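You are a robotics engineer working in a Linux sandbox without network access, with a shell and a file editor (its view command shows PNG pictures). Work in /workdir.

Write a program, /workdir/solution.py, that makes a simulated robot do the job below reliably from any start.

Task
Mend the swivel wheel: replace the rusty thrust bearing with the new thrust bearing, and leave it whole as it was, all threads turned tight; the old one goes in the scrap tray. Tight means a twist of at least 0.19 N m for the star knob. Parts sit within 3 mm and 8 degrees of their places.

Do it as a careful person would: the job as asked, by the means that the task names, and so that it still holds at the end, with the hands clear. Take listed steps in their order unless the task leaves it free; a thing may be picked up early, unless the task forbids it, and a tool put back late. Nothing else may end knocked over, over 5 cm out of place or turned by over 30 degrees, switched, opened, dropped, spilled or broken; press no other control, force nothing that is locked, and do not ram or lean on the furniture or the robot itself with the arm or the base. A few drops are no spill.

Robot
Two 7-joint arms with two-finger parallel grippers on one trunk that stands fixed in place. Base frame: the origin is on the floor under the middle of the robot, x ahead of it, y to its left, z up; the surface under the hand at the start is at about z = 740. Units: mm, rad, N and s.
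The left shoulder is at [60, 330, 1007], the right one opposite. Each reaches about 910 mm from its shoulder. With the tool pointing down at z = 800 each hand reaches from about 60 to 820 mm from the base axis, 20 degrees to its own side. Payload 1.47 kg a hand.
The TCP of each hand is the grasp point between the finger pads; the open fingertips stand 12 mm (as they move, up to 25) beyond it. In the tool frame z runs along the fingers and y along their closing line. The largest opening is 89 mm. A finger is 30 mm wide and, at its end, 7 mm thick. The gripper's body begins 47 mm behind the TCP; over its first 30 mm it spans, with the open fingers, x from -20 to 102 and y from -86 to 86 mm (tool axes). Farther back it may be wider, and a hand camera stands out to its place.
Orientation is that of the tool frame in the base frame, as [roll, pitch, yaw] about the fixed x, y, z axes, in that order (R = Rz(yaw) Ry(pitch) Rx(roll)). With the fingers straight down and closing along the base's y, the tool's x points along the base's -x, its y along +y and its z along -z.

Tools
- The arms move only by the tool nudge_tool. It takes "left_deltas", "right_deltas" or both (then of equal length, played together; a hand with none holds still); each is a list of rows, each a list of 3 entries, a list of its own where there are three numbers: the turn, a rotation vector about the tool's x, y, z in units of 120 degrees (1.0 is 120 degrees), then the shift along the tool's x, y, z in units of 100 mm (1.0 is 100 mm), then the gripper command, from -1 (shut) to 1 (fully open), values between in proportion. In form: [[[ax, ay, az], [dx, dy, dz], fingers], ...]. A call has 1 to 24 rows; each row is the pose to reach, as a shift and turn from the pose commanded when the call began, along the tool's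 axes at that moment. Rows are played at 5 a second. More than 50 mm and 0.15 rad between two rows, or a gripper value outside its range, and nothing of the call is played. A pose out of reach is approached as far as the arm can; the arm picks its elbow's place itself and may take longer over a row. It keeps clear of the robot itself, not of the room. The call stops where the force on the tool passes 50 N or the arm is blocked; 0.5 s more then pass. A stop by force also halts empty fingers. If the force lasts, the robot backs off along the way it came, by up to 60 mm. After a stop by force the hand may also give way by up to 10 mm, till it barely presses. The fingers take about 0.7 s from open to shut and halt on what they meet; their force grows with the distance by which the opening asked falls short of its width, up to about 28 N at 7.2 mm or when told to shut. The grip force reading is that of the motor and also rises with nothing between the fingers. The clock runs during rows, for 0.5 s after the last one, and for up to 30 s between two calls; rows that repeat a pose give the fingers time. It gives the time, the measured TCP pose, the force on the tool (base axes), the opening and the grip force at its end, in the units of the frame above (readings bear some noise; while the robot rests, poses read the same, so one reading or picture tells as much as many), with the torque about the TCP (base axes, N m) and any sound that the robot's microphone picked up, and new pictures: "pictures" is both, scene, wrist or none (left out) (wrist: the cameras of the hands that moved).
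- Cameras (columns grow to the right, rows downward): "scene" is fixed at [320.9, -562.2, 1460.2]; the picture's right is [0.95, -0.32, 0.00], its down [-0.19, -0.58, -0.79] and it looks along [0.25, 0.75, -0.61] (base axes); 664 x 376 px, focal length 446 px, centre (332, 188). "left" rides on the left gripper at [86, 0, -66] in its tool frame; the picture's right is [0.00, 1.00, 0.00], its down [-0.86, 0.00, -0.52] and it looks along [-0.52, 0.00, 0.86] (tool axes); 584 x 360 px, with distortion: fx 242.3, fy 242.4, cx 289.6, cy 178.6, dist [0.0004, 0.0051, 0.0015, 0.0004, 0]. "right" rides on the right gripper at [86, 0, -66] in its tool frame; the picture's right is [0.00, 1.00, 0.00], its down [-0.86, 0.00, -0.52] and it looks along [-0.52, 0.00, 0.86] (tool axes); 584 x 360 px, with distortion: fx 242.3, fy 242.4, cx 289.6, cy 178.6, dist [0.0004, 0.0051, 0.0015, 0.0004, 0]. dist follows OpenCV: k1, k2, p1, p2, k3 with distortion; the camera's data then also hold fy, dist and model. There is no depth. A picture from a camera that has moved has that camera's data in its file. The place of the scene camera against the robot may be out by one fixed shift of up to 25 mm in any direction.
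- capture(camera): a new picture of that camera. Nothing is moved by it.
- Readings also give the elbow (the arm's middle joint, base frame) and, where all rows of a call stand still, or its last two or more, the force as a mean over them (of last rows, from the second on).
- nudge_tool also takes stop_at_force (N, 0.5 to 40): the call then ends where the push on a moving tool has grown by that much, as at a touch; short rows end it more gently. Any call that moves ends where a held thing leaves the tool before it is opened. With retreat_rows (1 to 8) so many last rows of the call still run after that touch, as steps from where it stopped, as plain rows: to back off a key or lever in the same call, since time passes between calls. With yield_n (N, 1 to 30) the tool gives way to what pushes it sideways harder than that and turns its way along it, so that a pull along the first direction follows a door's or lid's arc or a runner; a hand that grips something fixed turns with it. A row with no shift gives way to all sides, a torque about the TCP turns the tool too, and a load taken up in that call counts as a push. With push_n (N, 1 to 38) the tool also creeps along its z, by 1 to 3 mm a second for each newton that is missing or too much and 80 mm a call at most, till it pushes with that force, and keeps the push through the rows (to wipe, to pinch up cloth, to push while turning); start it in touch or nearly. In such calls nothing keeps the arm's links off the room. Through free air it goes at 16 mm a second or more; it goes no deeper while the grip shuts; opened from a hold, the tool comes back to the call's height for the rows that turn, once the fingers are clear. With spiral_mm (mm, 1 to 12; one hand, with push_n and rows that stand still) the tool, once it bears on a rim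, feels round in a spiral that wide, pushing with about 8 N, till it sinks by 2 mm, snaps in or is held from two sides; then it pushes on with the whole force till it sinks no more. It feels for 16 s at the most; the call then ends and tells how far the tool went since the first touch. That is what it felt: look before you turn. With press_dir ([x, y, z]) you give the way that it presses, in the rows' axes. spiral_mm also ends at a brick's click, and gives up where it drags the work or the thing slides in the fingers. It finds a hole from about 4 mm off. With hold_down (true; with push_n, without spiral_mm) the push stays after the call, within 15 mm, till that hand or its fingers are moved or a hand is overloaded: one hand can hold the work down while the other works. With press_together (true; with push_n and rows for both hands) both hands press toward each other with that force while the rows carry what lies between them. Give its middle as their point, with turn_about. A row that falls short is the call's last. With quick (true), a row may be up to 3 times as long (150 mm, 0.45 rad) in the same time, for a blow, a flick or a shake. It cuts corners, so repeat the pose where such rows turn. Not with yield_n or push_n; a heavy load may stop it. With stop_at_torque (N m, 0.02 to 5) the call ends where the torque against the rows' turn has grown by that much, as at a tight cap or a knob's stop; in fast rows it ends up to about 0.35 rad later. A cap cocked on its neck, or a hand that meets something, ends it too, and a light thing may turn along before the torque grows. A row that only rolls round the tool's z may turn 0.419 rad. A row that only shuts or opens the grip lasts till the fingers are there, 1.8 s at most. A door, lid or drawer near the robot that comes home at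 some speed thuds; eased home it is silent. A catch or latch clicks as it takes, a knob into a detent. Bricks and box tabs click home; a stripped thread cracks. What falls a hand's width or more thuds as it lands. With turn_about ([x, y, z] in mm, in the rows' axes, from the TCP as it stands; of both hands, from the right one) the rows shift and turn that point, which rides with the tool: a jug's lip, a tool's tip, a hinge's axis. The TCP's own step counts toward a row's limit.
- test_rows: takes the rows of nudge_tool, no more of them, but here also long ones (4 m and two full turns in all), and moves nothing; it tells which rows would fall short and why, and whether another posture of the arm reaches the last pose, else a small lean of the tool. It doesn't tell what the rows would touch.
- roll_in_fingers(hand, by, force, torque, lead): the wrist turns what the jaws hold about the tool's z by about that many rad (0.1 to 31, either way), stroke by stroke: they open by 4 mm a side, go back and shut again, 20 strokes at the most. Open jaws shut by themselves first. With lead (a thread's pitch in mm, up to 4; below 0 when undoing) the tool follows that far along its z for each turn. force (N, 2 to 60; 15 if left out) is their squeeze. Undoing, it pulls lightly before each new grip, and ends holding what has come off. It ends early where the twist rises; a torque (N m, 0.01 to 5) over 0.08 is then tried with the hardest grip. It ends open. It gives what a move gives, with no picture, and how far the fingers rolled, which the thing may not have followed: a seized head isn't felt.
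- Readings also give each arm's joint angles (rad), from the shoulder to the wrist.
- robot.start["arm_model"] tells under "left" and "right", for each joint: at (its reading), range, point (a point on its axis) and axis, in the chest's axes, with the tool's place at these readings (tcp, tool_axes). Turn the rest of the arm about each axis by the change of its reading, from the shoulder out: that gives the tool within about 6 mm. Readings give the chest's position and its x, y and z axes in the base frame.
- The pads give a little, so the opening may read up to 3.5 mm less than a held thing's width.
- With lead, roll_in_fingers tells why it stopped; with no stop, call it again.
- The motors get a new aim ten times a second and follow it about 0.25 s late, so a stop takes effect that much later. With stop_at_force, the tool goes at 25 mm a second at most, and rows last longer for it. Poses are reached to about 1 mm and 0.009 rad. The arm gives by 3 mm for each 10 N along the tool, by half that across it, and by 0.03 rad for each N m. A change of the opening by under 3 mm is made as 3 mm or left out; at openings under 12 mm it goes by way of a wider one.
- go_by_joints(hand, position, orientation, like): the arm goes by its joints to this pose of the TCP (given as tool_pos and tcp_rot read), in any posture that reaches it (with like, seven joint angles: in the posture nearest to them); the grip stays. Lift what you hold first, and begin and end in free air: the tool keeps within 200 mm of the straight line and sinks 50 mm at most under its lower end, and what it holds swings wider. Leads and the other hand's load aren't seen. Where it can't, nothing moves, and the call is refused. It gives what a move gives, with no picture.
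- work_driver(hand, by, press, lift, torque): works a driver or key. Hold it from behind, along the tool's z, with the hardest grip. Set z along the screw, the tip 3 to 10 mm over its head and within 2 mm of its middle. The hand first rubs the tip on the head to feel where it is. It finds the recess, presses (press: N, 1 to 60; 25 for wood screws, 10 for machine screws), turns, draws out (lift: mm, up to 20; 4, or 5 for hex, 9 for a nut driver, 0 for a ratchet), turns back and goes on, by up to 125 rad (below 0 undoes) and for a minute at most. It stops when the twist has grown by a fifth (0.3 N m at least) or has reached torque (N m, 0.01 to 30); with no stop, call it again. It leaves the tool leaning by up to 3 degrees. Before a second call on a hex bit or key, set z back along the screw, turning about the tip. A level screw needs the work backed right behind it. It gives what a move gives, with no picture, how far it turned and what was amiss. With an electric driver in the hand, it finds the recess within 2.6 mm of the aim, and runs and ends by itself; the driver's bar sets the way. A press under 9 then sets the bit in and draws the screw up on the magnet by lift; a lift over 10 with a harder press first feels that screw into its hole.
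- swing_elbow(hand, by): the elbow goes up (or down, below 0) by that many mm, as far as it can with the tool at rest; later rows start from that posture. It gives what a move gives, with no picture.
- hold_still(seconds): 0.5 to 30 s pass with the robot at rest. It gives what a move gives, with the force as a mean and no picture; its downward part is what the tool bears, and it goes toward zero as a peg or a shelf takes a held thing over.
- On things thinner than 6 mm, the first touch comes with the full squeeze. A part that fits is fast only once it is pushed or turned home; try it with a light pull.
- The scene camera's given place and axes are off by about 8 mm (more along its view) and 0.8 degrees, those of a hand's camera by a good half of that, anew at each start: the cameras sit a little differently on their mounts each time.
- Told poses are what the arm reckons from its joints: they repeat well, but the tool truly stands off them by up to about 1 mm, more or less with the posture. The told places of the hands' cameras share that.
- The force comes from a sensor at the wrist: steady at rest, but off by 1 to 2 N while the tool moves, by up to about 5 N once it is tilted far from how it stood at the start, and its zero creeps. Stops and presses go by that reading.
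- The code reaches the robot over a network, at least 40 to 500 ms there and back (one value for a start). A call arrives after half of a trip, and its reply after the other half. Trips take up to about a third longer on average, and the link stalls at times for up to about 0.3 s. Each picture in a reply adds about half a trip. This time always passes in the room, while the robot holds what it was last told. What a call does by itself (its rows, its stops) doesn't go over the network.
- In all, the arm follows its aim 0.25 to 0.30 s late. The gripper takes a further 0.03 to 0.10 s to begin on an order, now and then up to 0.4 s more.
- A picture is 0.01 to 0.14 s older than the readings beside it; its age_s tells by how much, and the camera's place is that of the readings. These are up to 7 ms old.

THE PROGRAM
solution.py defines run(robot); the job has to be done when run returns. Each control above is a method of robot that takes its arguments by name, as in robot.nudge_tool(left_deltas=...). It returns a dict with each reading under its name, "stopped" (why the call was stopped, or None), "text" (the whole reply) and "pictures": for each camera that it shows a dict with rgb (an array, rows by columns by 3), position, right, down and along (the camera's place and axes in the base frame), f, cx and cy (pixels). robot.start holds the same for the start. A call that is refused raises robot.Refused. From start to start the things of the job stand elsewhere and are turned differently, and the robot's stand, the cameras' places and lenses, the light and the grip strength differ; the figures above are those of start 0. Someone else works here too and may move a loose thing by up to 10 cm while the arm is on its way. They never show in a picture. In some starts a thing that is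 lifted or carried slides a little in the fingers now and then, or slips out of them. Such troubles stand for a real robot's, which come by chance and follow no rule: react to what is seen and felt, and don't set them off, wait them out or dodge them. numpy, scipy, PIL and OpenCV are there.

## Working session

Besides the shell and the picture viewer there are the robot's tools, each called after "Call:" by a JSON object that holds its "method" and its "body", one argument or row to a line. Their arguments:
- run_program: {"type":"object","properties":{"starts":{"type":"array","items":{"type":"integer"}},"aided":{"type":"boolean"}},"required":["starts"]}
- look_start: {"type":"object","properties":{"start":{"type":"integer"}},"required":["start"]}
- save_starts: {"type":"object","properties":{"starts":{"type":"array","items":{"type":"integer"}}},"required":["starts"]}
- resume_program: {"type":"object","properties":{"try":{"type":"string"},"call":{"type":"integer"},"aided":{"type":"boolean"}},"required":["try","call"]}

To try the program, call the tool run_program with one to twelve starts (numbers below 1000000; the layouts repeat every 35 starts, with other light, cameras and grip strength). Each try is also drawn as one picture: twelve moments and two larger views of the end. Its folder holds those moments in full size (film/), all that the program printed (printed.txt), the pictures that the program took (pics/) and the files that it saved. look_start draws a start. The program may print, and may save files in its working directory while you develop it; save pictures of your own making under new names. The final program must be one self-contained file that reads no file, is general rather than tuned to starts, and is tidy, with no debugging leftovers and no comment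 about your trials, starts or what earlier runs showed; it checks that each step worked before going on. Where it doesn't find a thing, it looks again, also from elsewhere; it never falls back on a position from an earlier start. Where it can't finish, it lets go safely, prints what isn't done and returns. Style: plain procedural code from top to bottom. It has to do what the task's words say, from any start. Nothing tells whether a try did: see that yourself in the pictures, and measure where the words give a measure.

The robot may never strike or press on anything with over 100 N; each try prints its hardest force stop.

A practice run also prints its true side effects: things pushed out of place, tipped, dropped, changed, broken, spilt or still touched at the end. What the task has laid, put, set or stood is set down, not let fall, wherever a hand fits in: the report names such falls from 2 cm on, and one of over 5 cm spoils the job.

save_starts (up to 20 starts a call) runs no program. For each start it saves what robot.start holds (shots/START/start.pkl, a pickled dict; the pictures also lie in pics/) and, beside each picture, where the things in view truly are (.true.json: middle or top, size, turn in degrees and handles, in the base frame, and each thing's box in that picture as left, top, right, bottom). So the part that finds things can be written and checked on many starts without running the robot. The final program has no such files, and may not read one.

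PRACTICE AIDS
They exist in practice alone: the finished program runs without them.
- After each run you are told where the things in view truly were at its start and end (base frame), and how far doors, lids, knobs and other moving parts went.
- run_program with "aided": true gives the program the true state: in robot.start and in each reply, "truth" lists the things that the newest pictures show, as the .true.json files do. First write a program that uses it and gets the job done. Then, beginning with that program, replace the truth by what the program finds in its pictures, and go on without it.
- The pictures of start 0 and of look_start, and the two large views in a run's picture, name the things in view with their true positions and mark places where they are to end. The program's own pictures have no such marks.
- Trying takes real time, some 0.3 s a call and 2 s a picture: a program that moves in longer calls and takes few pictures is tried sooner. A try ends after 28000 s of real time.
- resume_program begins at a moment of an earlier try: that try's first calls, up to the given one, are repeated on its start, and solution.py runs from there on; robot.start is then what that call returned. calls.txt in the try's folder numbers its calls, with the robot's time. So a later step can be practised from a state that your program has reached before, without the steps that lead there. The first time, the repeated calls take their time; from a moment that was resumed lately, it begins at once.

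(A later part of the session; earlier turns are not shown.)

```bash
cd /workdir && ls && wc -l main.py && sed -n 1,330p main.py
```

```text
dbg.py
dev.py
dims.py
e1.py
e2.py
e3.py
e4.py
e5.py
e6.py
e7.py
ed.py
inj.py
last.sh
lib0.py
main.py
main_v3.py
mk.sh
mont.py
mounts.pkl
off.py
pics
runs
shots
sim.py
sm.sh
solution.py
start0
summ.py
t1.py
t10.py
t11.py
t12.py
t13.py
t14.py
t15.py
t16.py
t17.py
t18.py
t2.py
t3.py
t4.py
t5.py
t6.py
t7.py
t8.py
t9.py
v
vis.py
x1.py
x2.py
1284 main.py
"""Mend the swivel wheel: swap its rusty thrust bearing for the new one.

The hand cameras are first set right against the robot's own fingers. Parts are then found by laying
their outlines on the pictures' edges, and are moved one at a time; each move is checked by eye.
Lengths are in mm. A pose is a pair (rotation, origin). A hand's stance is (x, y, z, yaw, lean).
"""
import cv2
import numpy as np
from scipy.spatial.transform import Rotation

UP = np.array([0.0, 0.0, 1.0])
RAISE = np.array([0.0, 0.0, 1.0, 0.0, 0.0])
UNTURNED = np.eye(3)
SIDES = {"left": 1, "right": -1}

# Heights above the fork's plate.
TABLE, BOARD, STEM_TOP = -125.0, -113.0, 79.0
SEATS = {"rusty bearing": 0.0, "new bearing": 0.0, "bracket": 12.0, "collar": 54.0, "knob": 67.0}

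UPPER_ARM, FOREARM, FOREARM_CRANK, WRIST_OFFSET, HAND_LENGTH = 297.7, 351.2, 0.22, 76.0, 247.0
ROUGH_TABLE_HEIGHT = 740.0
THREAD_PITCH = 1.75
TIGHT = 0.3
LEANS = (0.0, 0.15, -0.15, 0.3, -0.3, 0.45, -0.45, 0.6, -0.6, -0.78, -0.95)
YAWS = np.radians(np.arange(0, 360, 15))

# The plan of the table, as a grid.
CELL = 2.0
GRID = np.stack(np.meshgrid(np.arange(100, 1000, CELL), np.arange(-700, 700, CELL), indexing="ij"), -1)

job = {}


class Mishap(Exception):
    """A step went wrong, and may be tried again."""


class OutOfReach(Mishap):
    """The arm didn't get to where it was sent, though nothing was in its way."""


# ---------------------------------------------------------------- shapes


def unit(vectors):
    return vectors / np.maximum(np.linalg.norm(vectors, axis=-1, keepdims=True), 1e-9)


def turn(axis, angle=1.0):
    return Rotation.from_rotvec(np.asarray(axis, float) * angle).as_matrix()


def turn_onto(source, target):
    """The least rotation that brings one direction onto another."""
    axis = np.cross(source, target)
    if np.linalg.norm(axis) < 1e-6:
        axis = np.cross(source, [0.0, 1.0, 1e-3])
    return turn(unit(axis), np.arccos(np.clip(unit(source) @ unit(target), -1, 1)))


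def wrap(angle):
    return (angle + np.pi) % (2 * np.pi) - np.pi


def heading(vector):
    return np.arctan2(vector[1], vector[0])


def lattice(xs, ys, zs):
    return np.stack(np.meshgrid(xs, ys, zs, indexing="ij"), -1).reshape(-1, 3).astype(float)


def placed(points, pose):
    return points @ pose[0].T + pose[1]


def chained(outer, inner):
    return outer[0] @ inner[0], placed(inner[1], outer)


def inverse(pose):
    return pose[0].T, -pose[1] @ pose[0]


def solid_edges(levels, hollow, smooth):
    """Sample the edges of a pile of outlines: point, direction, both faces' normals, and sharpness."""
    ahead = np.roll(levels, -1, axis=1)
    normals = unit(np.cross(ahead - levels + np.roll(ahead - levels, -1, axis=0),
                            np.roll(levels + ahead, -1, axis=0) - levels - ahead))
    above, below = normals.copy(), np.roll(normals, 1, axis=0)
    if not hollow:
        above[-1], below[0] = UP, -UP
    lines = [(levels[i, j], ahead[i, j], above[i, j], below[i, j], True)
             for i in range(len(levels)) for j in range(levels.shape[1])]
    lines += [(levels[i, j], levels[i + 1, j], normals[i, j], normals[i, j - 1], not smooth)
              for i in range(len(levels) - 1) for j in range(levels.shape[1])]
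    samples = []
    for a, b, left, right, sharp in lines:
        count = max(1, round(np.linalg.norm(b - a) / 2.5))
        for share in (np.arange(count) + 0.5) / count:
            samples.append([*(a + share * (b - a)), *unit(b - a), *left, *right, sharp and left @ right < 0.5])
    return np.array(samples)


def round_solid(profile, hole=0.0, lobes=0.0):
    """A solid of revolution from (radius, height) pairs; lobes gives it five bulges."""
    angles = np.linspace(0, 2 * np.pi, 60 if lobes else 40, endpoint=False)
    rings = list(profile) + ([(hole, profile[-1][1]), (hole, profile[0][1])] if hole else [])
    reach = np.array(rings)[:, :1] + lobes * np.cos(5 * angles)
    levels = np.stack([reach * np.cos(angles), reach * np.sin(angles), np.array(rings)[:, 1:] + 0 * reach], -1)
    return {"corners": levels[:len(profile)].reshape(-1, 3), "edges": solid_edges(levels, bool(hole), True),
            "profile": np.array(profile), "hole": hole, "lobes": lobes}


def box_solid(xs, ys, zs):
    (x0, x1), (y0, y1) = sorted(xs), sorted(ys)
    levels = np.array([[(x0, y0, z), (x1, y0, z), (x1, y1, z), (x0, y1, z)] for z in sorted(zs)], float)
    return {"corners": levels.reshape(-1, 3), "edges": solid_edges(levels, False, False)}


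def inside(solids, points, margin):
    """Which points lie deeper than margin in any of the solids."""
    hit = np.zeros(points.shape[:-1], bool)
    x, y, z = points[..., 0], points[..., 1], points[..., 2]
    for solid in solids:
        low, high = solid["corners"].min(0) + margin, solid["corners"].max(0) - margin
        within = (z > low[2]) & (z < high[2])
        if "profile" in solid:
            radius = np.hypot(x, y)
            reach = np.interp(z, solid["profile"][:, 1], solid["profile"][:, 0]) - margin
            if solid["lobes"]:
                reach = reach + solid["lobes"] * np.cos(5 * np.arctan2(y, x))
            hit |= within & (radius < reach) & (radius > (solid["hole"] + margin if solid["hole"] else -1))
        else:
            hit |= within & (x > low[0]) & (x < high[0]) & (y > low[1]) & (y < high[1])
    return hit


def shape(solids, colour, creases=False, **traits):
    """Join solids to one shape; creases says that its inner edges show in a picture."""
    edges = [solid["edges"][~inside([other for other in solids if other is not solid], solid["edges"][:, :3], -0.1)]
             for solid in solids]
    return {"solids": solids, "hulls": [solid["corners"] for solid in solids], "edges": np.vstack(edges),
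            "corners": np.vstack([solid["corners"] for solid in solids]), "colour": colour, "creases": creases, **traits}


def ring(radius, hole, colour):
    """A ring with its edges at the middle of their chamfers."""
    return shape([round_solid([(radius, 0.6), (radius, 11.4)], hole=hole)], colour, creases=True,
                 middle=np.array([0, 0, 6.0]), rests=[(0, 0, -1), (1, 0, 0)], symmetry=0)


# rests lists the ways a thing can lie (its downward direction, upright first); symmetry 0 is round.
THINGS = {
    "rusty bearing": ring(19.7, 8.4, "rust"),
    "new bearing": ring(19.5, 8.7, "grey"),
    "collar": ring(14.75, 8.2, "grey"),
    "bracket": shape([round_solid([(14.8, 0), (14.8, 42)], hole=8.6), box_solid((-2.5, 2.5), (14, 40.1), (0.1, 35.5)),
                      box_solid((-27.5, 27.5), (40.1, 43.8), (0.3, 41.5))], "blue", middle=np.array([0, 14.5, 25.0]),
                     rests=[(0, 0, -1), (0, 0, 1), (0, 1, 0), (0.956, -0.294, 0), (-0.956, -0.294, 0)], symmetry=1),
    "knob": shape([round_solid([(11.75, 0), (11.75, 12.75)]),
                   round_solid([(21.0, 12.75), (22.3, 14.25), (22.3, 22.4), (19.6, 25.7)], lobes=1.95)], "dark",
                  middle=np.array([0, 0, 19.0]), rests=[(0, 0, -1), (0, 0, 1), (-1, 0, 0), (-0.83, 0, -0.55)], symmetry=5),
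    "tray": shape([box_solid((-59, 59), (-59, 59), (0, 28))], "yellow",
                  middle=np.array([0, 0, 14.0]), rests=[(0, 0, -1)], symmetry=4),
}
TRAY_HULLS = [lattice((-60, 60), (-60, 60), (0, 4))] + [
    lattice(xs, ys, (0, 28)) for wall in ((-60, -57), (57, 60)) for xs, ys in ((wall, (-60, 60)), ((-60, 60), wall))]
# Round the stem: the board, the cradle with the fork, and the card that leans behind them.
BOARD_HULL = lattice((-110, 190), (-320, 320), (TABLE, BOARD))
FIXTURE_HULLS = [lattice((-35, 35), (-102, 27), (BOARD, 0))] + [
    lattice((205 + 30 * step, 440), (-320, 320), (TABLE, TABLE + 45 * (step + 1))) for step in range(6)]
STEM_CORE = lattice((-2, 2), (-2, 2), (0, STEM_TOP))
STEM_HULL = round_solid([(8, 0), (8, 66), (6, STEM_TOP)])["corners"]


def tip_reach(opening):
    """How far the fingertips stand beyond the TCP."""
    return float(np.interp(opening, [0, 27, 36, 45, 53, 67, 89], [24.5, 24.8, 24.3, 23.6, 22.4, 19.4, 12.2]))


def finger_shape(opening):
    """Both fingers as the hand's camera sees them, in the tool frame."""
    tip, gap = tip_reach(opening) - 2.55, opening / 2 - 0.15 - 0.005 * opening
    fingers = shape([box_solid((-width, width), (side * (gap + inner), side * (gap + outer)), (tip - back, tip - front))
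                     for side in (-1, 1) for width, inner, outer, front, back in
                     ((13.7, 0, 1.87, 0.3, 35.7), (15.1, 1.87, 7.2, 0, 50), (7.9, 6.2, 13.7, 9.7, 50))], "dark")
    edges = fingers["edges"]
    fingers["edges"] = edges[edges[:, 2] > tip - np.where(edges[:, 0] < 0, 38, 32)]
    return fingers


def gripper_hulls(opening):
    """The room that the hand needs, as boxes in the tool frame."""
    tip, gap = tip_reach(opening), opening / 2
    boxes = [((-20, 20), (-62, 62), (-80, -47)), ((-32, 32), (-62, 62), (-115, -80)), ((-62, -20), (-32, 32), (-118, -72)),
             ((-46, 46), (-62, 62), (-300, -115)), ((20, 104), (-26, 26), (-92, -47))]
    for side in (-1, 1):
        boxes += [((-width, width), (side * gap, side * (gap + thick)), heights) for width, thick, heights in
                  ((15, 7.5, (tip - 40, tip)), (9, 14, (tip - 40, tip - 11)), (20, 28, (tip - 50, tip - 35)), (20, 42, (-80, tip - 48)))]
    return [lattice(*box) for box in boxes]


def cloud(hulls):
    """Points all over the faces of boxes."""
    faces = []
    for hull in hulls:
        low, high = hull.min(0), hull.max(0)
        points = lattice(*(np.linspace(a, b, 2 + int((b - a) / 9)) for a, b in zip(low, high)))
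        faces.append(points[(np.isclose(points, low) | np.isclose(points, high)).any(1)])
    return np.vstack(faces)


# ---------------------------------------------------------------- pictures


def step_up(values, low, high):
    return np.clip((values - low) / (high - low), 0, 1).astype(np.float32)


def blur(image, sigma):
    return cv2.GaussianBlur(image.astype(np.float32), (0, 0), sigma)


def told_camera(picture):
    axes = np.array([picture["right"], picture["down"], picture["along"]], float).T
    return Rotation.from_matrix(axes).as_matrix(), np.array(picture["position"], float)


def make_view(picture, camera):
    """A picture with its camera's pose and its colour classes, judged against the wood round about."""
    rgb = blur(picture["rgb"], 0.7)
    logs = np.log(blur(rgb, 0.7) + 6)
    light, cool, red = logs.mean(2), logs[..., 2] - logs[..., 0], logs[..., 0] - logs[..., 1]
    wood = (cool < -0.25) & (cool > -1.2) & (light > np.percentile(light, 30))
    if wood.mean() < 0.05:
        wood = light > np.median(light)
    light, cool, red = (values - np.median(values[wood]) for values in (light, cool, red))
    wood = (np.abs(cool) < 0.2) & (np.abs(red) < 0.12) & (light > -1.2)
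    cooler = cool - blur(cool * wood, 20) / (blur(wood, 20) + 0.05)
    blue = step_up(cool, 0.85, 1.2)
    colours = {"wood": wood.astype(np.float32), "blue": blue,
               "dark": step_up(-light, 0.5, 1.2) * (1 - blue),
               "grey": step_up(cooler, 0.08, 0.25) * (1 - blue) * step_up(light, -1.4, -1.0),
               "rust": step_up(red, 0.25, 0.45),
               "yellow": step_up(-cool - red, 0.55, 0.9) * step_up(-red, -0.4, -0.25)}
    contrasts = {**colours, "blue": 2 * cool, "dark": 1.5 * (np.minimum(cool, 0.6) - light)}
    return {"rgb": rgb, "colours": colours, "contrasts": contrasts, "camera": camera, "free": np.ones(wood.shape, np.float32),
            "focal": np.array([picture["f"], picture.get("fy", picture["f"])]),
            "centre": np.array([picture["cx"], picture["cy"]]) - 0.5,
            "dist": np.array(picture.get("dist", np.zeros(5)), float)}


def project(view, points):
    local = (points - view["camera"][1]) @ view["camera"][0]
    depth = np.maximum(local[..., 2], 1.0)
    x, y = np.clip(local[..., 0] / depth, -3, 3), np.clip(local[..., 1] / depth, -3, 3)
    k1, k2, p1, p2, k3 = view["dist"]
    r2 = x * x + y * y
    radial = 1 + r2 * (k1 + r2 * (k2 + r2 * k3))
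    bent = np.stack([x * radial + 2 * p1 * x * y + p2 * (r2 + 2 * x * x),
                     y * radial + p1 * (r2 + 2 * y * y) + 2 * p2 * x * y], -1)
    return bent * view["focal"] + view["centre"]


def sample(image, pixels):
    if not pixels.size:
        return np.zeros(pixels.shape[:-1] + image.shape[2:])
    grid = np.ascontiguousarray(pixels.reshape(len(pixels), -1, 2), np.float32)
    return cv2.remap(image, grid, None, cv2.INTER_LINEAR).reshape(pixels.shape[:-1] + image.shape[2:])


def masked(view, hulls, pose):
    """The view without what these convex bodies cover."""
    cover = np.zeros(view["free"].shape, np.uint8)
    for hull in hulls:
        cv2.fillConvexPoly(cover, cv2.convexHull(np.round(project(view, placed(hull, pose))).astype(np.int32)), 1)
    return {**view, "free": view["free"] * (1 - cv2.dilate(cover, np.ones((5, 5), np.uint8)))}


def visible_edges(view, model, pose):
    """The model's edge points that the camera sees, thinned where they crowd, with their pixels and outward normals."""
    edges = model["edges"]
    sight = unit((view["camera"][1] - pose[1]) @ pose[0] - edges[:, :3])
    left, right = (edges[:, 6:9] * sight).sum(1) > 0, (edges[:, 9:12] * sight).sum(1) > 0
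    keep = (left != right) | (left & right & (edges[:, 12] > 0) & model["creases"])
    edges, sight = edges[keep], sight[keep]
    steps = np.arange(1.0, 70.0, 2.0)
    if not model["creases"]:
        steps = np.r_[steps, -steps]
    edges = edges[~inside(model["solids"], edges[:, None, :3] + steps[:, None] * sight[:, None], 0.3).any(1)]
    spacing = 1.8 * view["focal"][0] / max(np.linalg.norm(pose[1] - view["camera"][1]), 50)
    edges = edges[np.unique(np.round(project(view, placed(edges[:, :3], pose)) / spacing) @ [1, 1e4], return_index=True)[1]]
    points = placed(edges[:, :3], pose)
    pixels = project(view, points)
    normals = unit(project(view, points + edges[:, 3:6] @ pose[0].T) - pixels)[:, ::-1] * [1, -1]
    outward = project(view, points + (edges[:, 6:9] + edges[:, 9:12]) @ pose[0].T) - pixels
    return points, pixels, normals * np.where((normals * outward).sum(1) < 0, -1, 1)[:, None]


def find_edges(view, model, pixels, normals, span):
    """Look along each normal for the picture's edge: its offset in pixels, and how clear it is."""
    offsets = np.arange(-span - 1.0, span + 1.01, 0.5)
    line = pixels[:, None] + offsets[:, None] * normals[:, None]
    side = normals[:, None, ::-1] * [1, -1]
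    tone = (sample(view["rgb"], line) + sample(view["rgb"], line + side) + sample(view["rgb"], line - side)) / 3
    slope = np.linalg.norm(tone[:, 2:] - tone[:, :-2], axis=2) / (tone.mean(axis=(1, 2))[:, None] + 25)
    line, offsets = line[:, 1:-1], offsets[1:-1]
    worth = slope * np.exp(-0.5 * (offsets / span) ** 2) * sample(view["free"], line)
    if not model["creases"]:
        contrast, across = view["contrasts"][model["colour"]], 2.5 * normals[:, None]
        worth *= step_up(sample(contrast, line - across) - sample(contrast, line + across), 0, 0.5)
    worth = worth[:, 1:-1] * (slope[:, 1:-1] >= slope[:, :-2]) * (slope[:, 1:-1] >= slope[:, 2:])
    rows, best = np.arange(len(pixels)), worth.argmax(1) + 1
    before, peak, after = slope[rows, best - 1], slope[rows, best], slope[rows, best + 1]
    shift = np.clip(0.5 * (before - after) / np.minimum(before - 2 * peak + after, -1e-6), -0.5, 0.5)
    return offsets[best] + 0.5 * shift, step_up(worth.max(1), 0.02, 0.12)


def fit(sights, pose, freedom, pivot=None):
    """Move a pose till the models' edges lie on the pictures' edges; sights pairs views with models.

    freedom holds the shifts along, and turns about, the three axes that are to be expected.
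    Returns the pose and the share of the edges that were found.
    """
    (rotation, origin), moved, share = pose, np.zeros(6), 0.0
    for span in (5, 4, 3, 2, 2):
        about = origin + rotation @ sights[0][1]["middle"] if pivot is None else pivot
        slopes, gaps, weights, count = [], [], [], 0
        for view, model in sights:
```

```bash
cd /workdir && sed -n 330,720p main.py
```

```text
        for view, model in sights:
            points, pixels, normals = visible_edges(view, model, (rotation, origin))
            free = sample(view["free"], pixels) > 0.99
            count += max(free.sum(), 0.5 * len(free))
            points, pixels, normals = points[free], pixels[free], normals[free]
            gap, weight = find_edges(view, model, pixels, normals, span)
            pull = np.stack([((project(view, points + 0.1 * axis) - pixels) * normals).sum(1) / 0.1 for axis in UNTURNED], 1)
            slopes.append(np.c_[pull, np.cross(points - about, pull)] * freedom)
            gaps.append(gap)
            weights.append(weight)
        slopes, gaps, weights = np.vstack(slopes), np.concatenate(gaps), np.concatenate(weights)
        change = np.zeros(6)
        for scale in np.geomspace(span, max(0.6, span / 4), 5):
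            robust = 0.4 * weights / (1 + ((gaps - slopes @ change) / scale) ** 2) ** 2
            change = np.linalg.solve((slopes.T * robust) @ slopes + np.eye(6), slopes.T @ (robust * gaps) - moved)
        moved += change
        spin = turn((change * freedom)[3:])
        rotation, origin = spin @ rotation, about + spin @ (origin - about) + (change * freedom)[:3]
        share = float(np.sum(weights * np.exp(-0.5 * ((gaps - slopes @ change) / 0.8) ** 2)) / max(count, 1))
    return (rotation, origin), share


def likeness(view, model, pose, shifts):
    """How well the picture shows the model's outline and colour, for each shift of the pose."""
    points, _, normals = visible_edges(view, model, pose)
    stride = 1 + len(points) // 90
    pixels, across = project(view, points[::stride] + shifts[:, None]), 2.2 * normals[::stride]
    inner, outer = sample(view["rgb"], pixels - across), sample(view["rgb"], pixels + across)
    edge = step_up(np.linalg.norm(inner - outer, axis=2) / ((inner + outer).mean(2) / 2 + 25), 0.05, 0.4)
    contrast = view["contrasts"][model["colour"]]
    parting = np.clip(sample(contrast, pixels - across) - sample(contrast, pixels + across), -1, 1)
    return ((edge + parting) * sample(view["free"], pixels)).mean(1)


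def seek(view, model, poses, shifts, freedom):
    """Try each pose at each shift, refine the likeliest, and return the best fit."""
    tried = []
    for rotation, origin in poses:
        scores = likeness(view, model, (rotation, origin), shifts)
        tried.append((scores.max(), (rotation, origin + shifts[scores.argmax()])))
    tried.sort(key=lambda entry: -entry[0])
    return max((fit([(view, model)], pose, freedom) for _, pose in tried[:6]), key=lambda entry: entry[1])


def spins(model, upright=True):
    """The turns about the vertical that give a thing another look."""
    period = 360 / model["symmetry"] if model["symmetry"] and upright else 1 if upright else 360
    return [turn(UP, np.radians(angle)) for angle in np.arange(0, period, 9)]


def resting(model, rotation, spot, level):
    """The pose of a thing that lies on this level with its middle over the spot."""
    origin = np.append(spot[:2], 0.0) - rotation @ model["middle"]
    origin[2] = level - (model["corners"] @ rotation[2]).min()
    return rotation, origin


def levels_at(name, spot):
    """The heights at which a thing may lie near this spot: in the tray, on the table or on the board."""
    if name != "tray" and in_tray(spot):
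        return [job["places"]["tray"][1][2] + 4]
    flat = placed(spot, inverse(job["stack"]))[:2]
    depth = min(*(flat - BOARD_HULL.min(0)[:2]), *(BOARD_HULL.max(0)[:2] - flat))
    return [job["stack"][1][2] + level for level, likely in ((TABLE, depth < 20), (BOARD, depth > -20)) if likely]


def in_tray(spot):
    return "tray" in job["places"] and np.abs(placed(spot, inverse(job["places"]["tray"]))[:2]).max() < 54


def uncluttered(view, name):
    """The view without the fixtures and the other parts."""
    view = masked(view, [STEM_HULL] + FIXTURE_HULLS, job["stack"])
    for other, pose in job["places"].items():
        if other not in (name, "tray"):
            view = masked(view, THINGS[other]["hulls"], pose)
    return view


def sightings(view, name):
    """Spots within reach where a patch of the thing's colour and size lies, the clearest first."""
    model = THINGS[name]
    radius = np.ptp(model["corners"][:, 0]) / 2 / CELL
    view = uncluttered(view, name)
    points = np.dstack([GRID, np.full(GRID.shape[:2], job["stack"][1][2] + (TABLE + BOARD) / 2 + model["middle"][2])])
    pixels = project(view, points)
    patch, wood = (blur(sample(view["colours"][colour] * view["free"], pixels), 0.5 * radius) for colour in (model["colour"], "wood"))
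    rim = [np.round(2.3 * radius * turn(UP, angle)[0, :2]).astype(int) for angle in YAWS[::2]]
    alike, bare = (np.array([np.roll(image, step, (0, 1)) for step in rim]) for image in (patch, wood))
    score = (patch - 0.6 * alike.max(0) - alike.mean(0)) * (0.3 + bare.mean(0))
    span = np.min([np.linalg.norm(GRID - shoulder[:2], axis=2) for shoulder in job["shoulders"].values()], axis=0)
    peaks = (score > 0.06) & (score == cv2.dilate(score, np.ones((21, 21), np.uint8))) & (span < 780) & (GRID[..., 0] > 230)
    return points[peaks][np.argsort(-score[peaks])]


# ---------------------------------------------------------------- moving


def order(control, **arguments):
    try:
        job["now"] = getattr(job["robot"], control)(**arguments)
    except job["robot"].Refused as refusal:
        raise Mishap(f"{control} was refused: {refusal}") from None
    return job["now"]["stopped"] or ""


def reading(name):
    return np.array(job["now"][f"{job['hand']}_{name}"], float)


def tool_pose():
    return Rotation.from_euler("xyz", reading("tcp_rot")).as_matrix(), reading("tool_pos")


def pose_of(stance):
    """At yaw 0 the camera is on the robot's side; a lean over 0 lowers the camera's side."""
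    return turn(UP, stance[3]) @ turn([0, 1, 0], -stance[4]) @ np.diag([-1.0, 1.0, -1.0]), np.array(stance[:3])


def bearing_from_shoulder(hand, stance):
    return heading(stance[:3] - job["shoulders"][hand])


def present_stance():
    """The stance of the working hand, with its yaw counted as the wrist is wound."""
    axes, position = tool_pose()
    wound = bearing_from_shoulder(job["hand"], position) + np.pi + SIDES[job["hand"]] * reading("joint angles")[6]
    yaw = wound + wrap(np.arctan2(-axes[0, 1], axes[1, 1]) - wound)
    return np.r_[position, yaw, np.arctan2(-axes[2, 0], -axes[2, 2])]


def unwound(target):
    """The same stance, with the yaw that the wrist gets to without passing the end of its roll."""
    yaw, line = present_stance()[3], bearing_from_shoulder(job["hand"], target)
    change = wrap(target[3] - yaw)
    return np.r_[target[:3], yaw + change if abs(change) < 0.2 else line + (target[3] - line) % (2 * np.pi), target[4]]


def is_alike(stance, other, shift, angle):
    return np.abs(stance - other)[:3].max() < shift and np.abs(wrap((stance - other)[3:])).max() < angle


def arm_posture(hand, stance):
    """With the elbow up: the span from shoulder to wrist, and the wrist's bend, which flips over below 0."""
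    along = pose_of(stance)[0][:, 2]
    forearm = reach = stance[:3] - HAND_LENGTH * along - job["shoulders"][hand]
    for _ in range(3):
        arm = reach - WRIST_OFFSET * unit(forearm - (forearm @ along) * along)
        span, outward = np.linalg.norm(arm), unit(arm * [1, 1, 0])
        at_wrist = np.arccos(np.clip((FOREARM ** 2 + span ** 2 - UPPER_ARM ** 2) / (2 * FOREARM * span), -1, 1))
        slope = np.arcsin(arm[2] / span) - at_wrist - FOREARM_CRANK
        forearm = np.cos(slope) * outward + np.sin(slope) * UP
    return span, along @ (np.sin(slope) * outward - np.cos(slope) * UP)


def strain(hand, stance):
    """How awkward a stance is for the arm; endless where it is out of reach."""
    span, bend = arm_posture(hand, stance)
    slack = min(UPPER_ARM + FOREARM - span, span - 240)
    roll = abs(wrap(stance[3] - bearing_from_shoulder(hand, stance)))
    missed = any(arm == hand and is_alike(stance, other, 50, 0.3) for arm, other in job["missed stances"])
    if slack < 0 or bend < 0.15 or roll < 0.2 or stance[0] < 230 or missed:
        return np.inf
    return 0.15 * max(0, 30 - slack) + 12 * max(0, 0.4 - bend) + 4 * max(0, 0.6 - roll)


def play(rows, **options):
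    """Play (turn, shift) rows with the working hand, and notice a load that has got away."""
    grip = float(np.clip(job["openings"][job["hand"]] / 44.5 - 1, -1, 1))
    rows = [[(np.array(spin) / np.radians(120)).tolist(), (np.array(shift) / 100).tolist(), grip] for spin, shift in rows]
    stopped = order("nudge_tool", **{job["hand"] + "_deltas": rows}, **options)
    name = job["held"]
    if name and ("held thing" in stopped or reading("grip_width") < 19):
        job["held"], job["traces"][name] = None, placed(THINGS[name]["middle"], chained(tool_pose(), job["hold"]))
        raise Mishap(f"the {name} slipped out of the fingers")
    return stopped


def stand_still(**options):
    return play([((0, 0, 0), (0, 0, 0))], **options)


def set_opening(opening):
    job["openings"][job["hand"]] = opening
    stand_still()


def move(target, step=30.0, touch=None, aim=None):
    """Go straight to a stance, maybe on the way to an aim. With touch, stop at that force, and tell whether it came."""
    target = unwound(target)
    for _ in range(8):
        (axes, here), start = tool_pose(), present_stance()
        count = int(max(np.linalg.norm((target - start)[:3]) / step, np.abs(target - start)[3:].sum() / 0.12)) + 1
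        poses = [pose_of(start + (target - start) * row / count) for row in range(1, min(count, 24) + 1)]
        rows = [(Rotation.from_matrix(axes.T @ rotation).as_rotvec(), (origin - here) @ axes) for rotation, origin in poses]
        stopped = play(rows, **({"stop_at_force": touch} if touch else {}))
        if stopped and touch:
            return True
        if stopped or count <= 24:
            break
    if stopped:
        raise Mishap(f"the hand was stopped: {stopped}")
    if not is_alike(target, present_stance(), 6, 0.08):
        if not is_contorted():
            job["missed stances"].append((job["hand"], target if aim is None else aim))
        raise OutOfReach("the arm doesn't reach that far")
    return False


def height_map(margin, skip=None):
    """The height of whatever is known to stand on the table, widened by a margin."""
    bodies = [placed(hull, job["stack"]) for hull in [BOARD_HULL, STEM_CORE] + FIXTURE_HULLS]
    for name, pose in job["places"].items():
        if name != skip:
            bodies += [placed(hull, pose) for hull in (TRAY_HULLS if name == "tray" else THINGS[name]["hulls"])]
    heights = np.full(GRID.shape[:2], job["stack"][1][2] + TABLE, np.float32)
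    for body in sorted(bodies, key=lambda body: body[:, 2].max()):
        cv2.fillConvexPoly(heights, cv2.convexHull(np.stack(cells(body)[::-1], 1)), float(body[:, 2].max()))
    size = 2 * round(margin / CELL) + 1
    return cv2.dilate(heights, cv2.getStructuringElement(cv2.MORPH_ELLIPSE, (size, size)))


def cells(points):
    index = np.clip(np.round((points[:, :2] - GRID[0, 0]) / CELL), 0, np.array(GRID.shape[:2]) - 1).astype(np.int32)
    return index[:, 0], index[:, 1]


def rise(heights, points):
    """How far these points must go up to be clear of the height map."""
    return float((heights[cells(points)] - points[:, 2]).max())


def hand_cloud():
    """The working hand with its load, as points in the tool frame."""
    points = cloud(gripper_hulls(float(reading("grip_width"))))
    if job["held"]:
        points = np.vstack([points, placed(cloud(THINGS[job["held"]]["hulls"]), job["hold"])])
    return points


def is_near(target):
    miss = np.abs(unwound(target) - present_stance())
    return miss[:3].max() < 8 and miss[3:].max() < 0.15


def follow_route(target):
    """Go straight up, over all that is in the way like a taut string, and straight down, with the wrist kept bent."""
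    heights, points = np.maximum(height_map(14), job["stack"][1][2] + TABLE + 30), hand_cloud()
    path = np.linspace(present_stance(), unwound(target), 30)
    for stance in path[1:-1]:
        while arm_posture(job["hand"], stance)[1] < 0.15 and abs(stance[4]) > 0.1:
            stance[4] *= 0.9
    clear = [stance[2] + 11 + rise(heights, placed(points, pose_of(stance))) for stance in path]
    clear = [max(clear[max(0, index - 1):index + 2]) for index in range(len(path))]
    lifts = np.maximum(0, clear - path[:, 2])
    path[:, 2] += lifts
    if lifts[0] > 2:
        move(path[0], aim=target)
    while len(path) > 1:
        cuts = [np.linspace(path[0], path[end], end + 1) - path[:end + 1] for end in range(1, len(path))]
        path = path[max(len(cut) - 1 for cut in cuts if cut[:, 2].min() > -3 and np.abs(cut[:, 4]).max() < 0.08):]
        move(path[0], aim=target)
    if lifts[-1] > 0:
        move(target)


def is_contorted():
    swing, _, swivel, _, twist, bend, _ = reading("joint angles")
    return abs(swing) > 2.2 or abs(swivel) > 1.8 or abs(twist) > 2.1 or bend < 0


def travel(target):
    """Go to a stance; an arm that has wound itself up is first set right in free air."""
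    if is_contorted():
        rest = rest_stance(job["hand"])
        try:
            follow_route(np.r_[rest[:3], present_stance()[3:]])
        except OutOfReach:
            move(np.r_[present_stance()[:2], rest[2] - 70, present_stance()[3:]])
        raise_elbow(rest)
    if is_near(target):
        move(target)
        return
    _, tilt, swivel, elbow, *_ = reading("joint angles")
    if abs(swivel) > 1 and tilt > 0 and elbow < 1.9:
        order("swing_elbow", hand=job["hand"], by=200)
    follow_route(target)


def lift_clear(least=40.0):
    """Rise straight up, gently, till the hand and its load are over what they were among."""
    start = present_stance()
    lift = max(least, 11 + rise(height_map(6), placed(hand_cloud(), pose_of(start))))
    return not move(start + RAISE * lift, step=5, touch=10)


def raise_elbow(stance):
    """Go to a stance in free air by the joints, so that the elbow is up and the shoulder far from its ends."""
    rotation, origin = pose_of(stance)
    try:
        order("go_by_joints", hand=job["hand"], position=origin.tolist(), orientation=Rotation.from_matrix(rotation).as_euler("xyz").tolist(),
              like=[0.5, -0.6, 0.0, 1.9, 0.0, 1.3, float(reading("joint angles")[6])])
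    except Mishap as mishap:
        print(f"The elbow stays as it is: {mishap}.")
    move(stance)


def rest_stance(hand):
    return np.array([300.0, 400.0 * SIDES[hand], 1150.0, 0.8 * SIDES[hand], 0.0])


def use(hand):
    """Go on with this hand; the other one waits out of the way."""
    if hand != job["hand"]:
        (travel if job["stack"] else move)(rest_stance(job["hand"]))
        job["hand"] = hand
        if hand in job["mounts"]:
            raise_elbow(rest_stance(hand))
    if hand not in job["mounts"]:
        calibrate()


# ---------------------------------------------------------------- looking


def snapshot():
    stand_still(pictures="wrist")
    return job["now"]["pictures"][job["hand"]]


def calibrate():
    """Find where the hand's camera truly sits, from the outline of the fingers over the table."""
    side = SIDES[job["hand"]]
    for x, y, yaw in ((340, 160, 0.2), (300, 60, 0.5), (380, 260, 1.0)):
        raise_elbow(np.array([x, side * y, 1100, side * yaw, -0.6]))
        sights = []
        for opening in (46, 89):
            set_opening(opening)
            picture = snapshot()
            told = chained(inverse(tool_pose()), told_camera(picture))
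            sights.append((make_view(picture, told), finger_shape(float(reading("grip_width")))))
        shifts = lattice(*[np.arange(-15, 15.1, 1.25)] * 3)
        scores = sum(likeness(view, fingers, (UNTURNED, np.zeros(3)), shifts) for view, fingers in sights)
        pose, share = max((fit(sights, (UNTURNED, shift), [5, 5, 5, 0.008, 0.008, 0.008], told[1])
                           for shift in shifts[np.argsort(-scores)[:6]]), key=lambda entry: entry[1])
        if share > 0.6:
            job["mounts"][job["hand"]] = chained(inverse(pose), told)
            return
    raise Mishap("the fingers aren't clear in the hand's camera")


def look(knocked=False):
    """A view from the working hand, less what its fingers and its load hide."""
    picture = snapshot()
    view = make_view(picture, chained(tool_pose(), job["mounts"][job["hand"]]))
    view = masked(view, gripper_hulls(float(reading("grip_width")))[5:], tool_pose())
    if job["held"]:
        measure_hold(view, knocked)
        view = masked(view, THINGS[job["held"]]["hulls"], chained(tool_pose(), job["hold"]))
    return view


def look_at(point, nearest=180.0):
    """A view of a point from as near as the arms and the room allow."""
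    heights, points, options = height_map(14), hand_cloud(), []
    axes, eye = job["mounts"][job["hand"]]
    for hand in [job["hand"]] if job["held"] else SIDES:
        for distance, yaw, lean in lattice(nearest + np.array([0, 60, 140]), YAWS, (0, 0.3, -0.3, -0.6)):
            stance = np.r_[point - pose_of([0, 0, 0, yaw, lean])[0] @ (eye + distance * axes[:, 2]), yaw, lean]
            sight_line = np.linspace(placed(eye, pose_of(stance)), point, 20)[:-3]
            cost = strain(hand, stance) + distance / 10 + 6 * abs(lean) + effort(hand, stance)
            if cost < np.inf and rise(heights, placed(points, pose_of(stance))) < -11:
                options.append((cost + 40 * (rise(heights, sight_line) > 0), hand, stance))
    if not options:
        return None
    _, hand, stance = min(options, key=lambda option: option[0])
    try:
        use(hand)
        travel(stance)
    except OutOfReach:
        return None
    return look()


def effort(hand, stance):
    return abs(unwound(stance)[3] - present_stance()[3]) if hand == job["hand"] else 25.0


def measure_hold(view, knocked):
    """Bring up to date how the load sits in the fingers: unless knocked, it has likely only slid down, if at all."""
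    name = job["held"]
```

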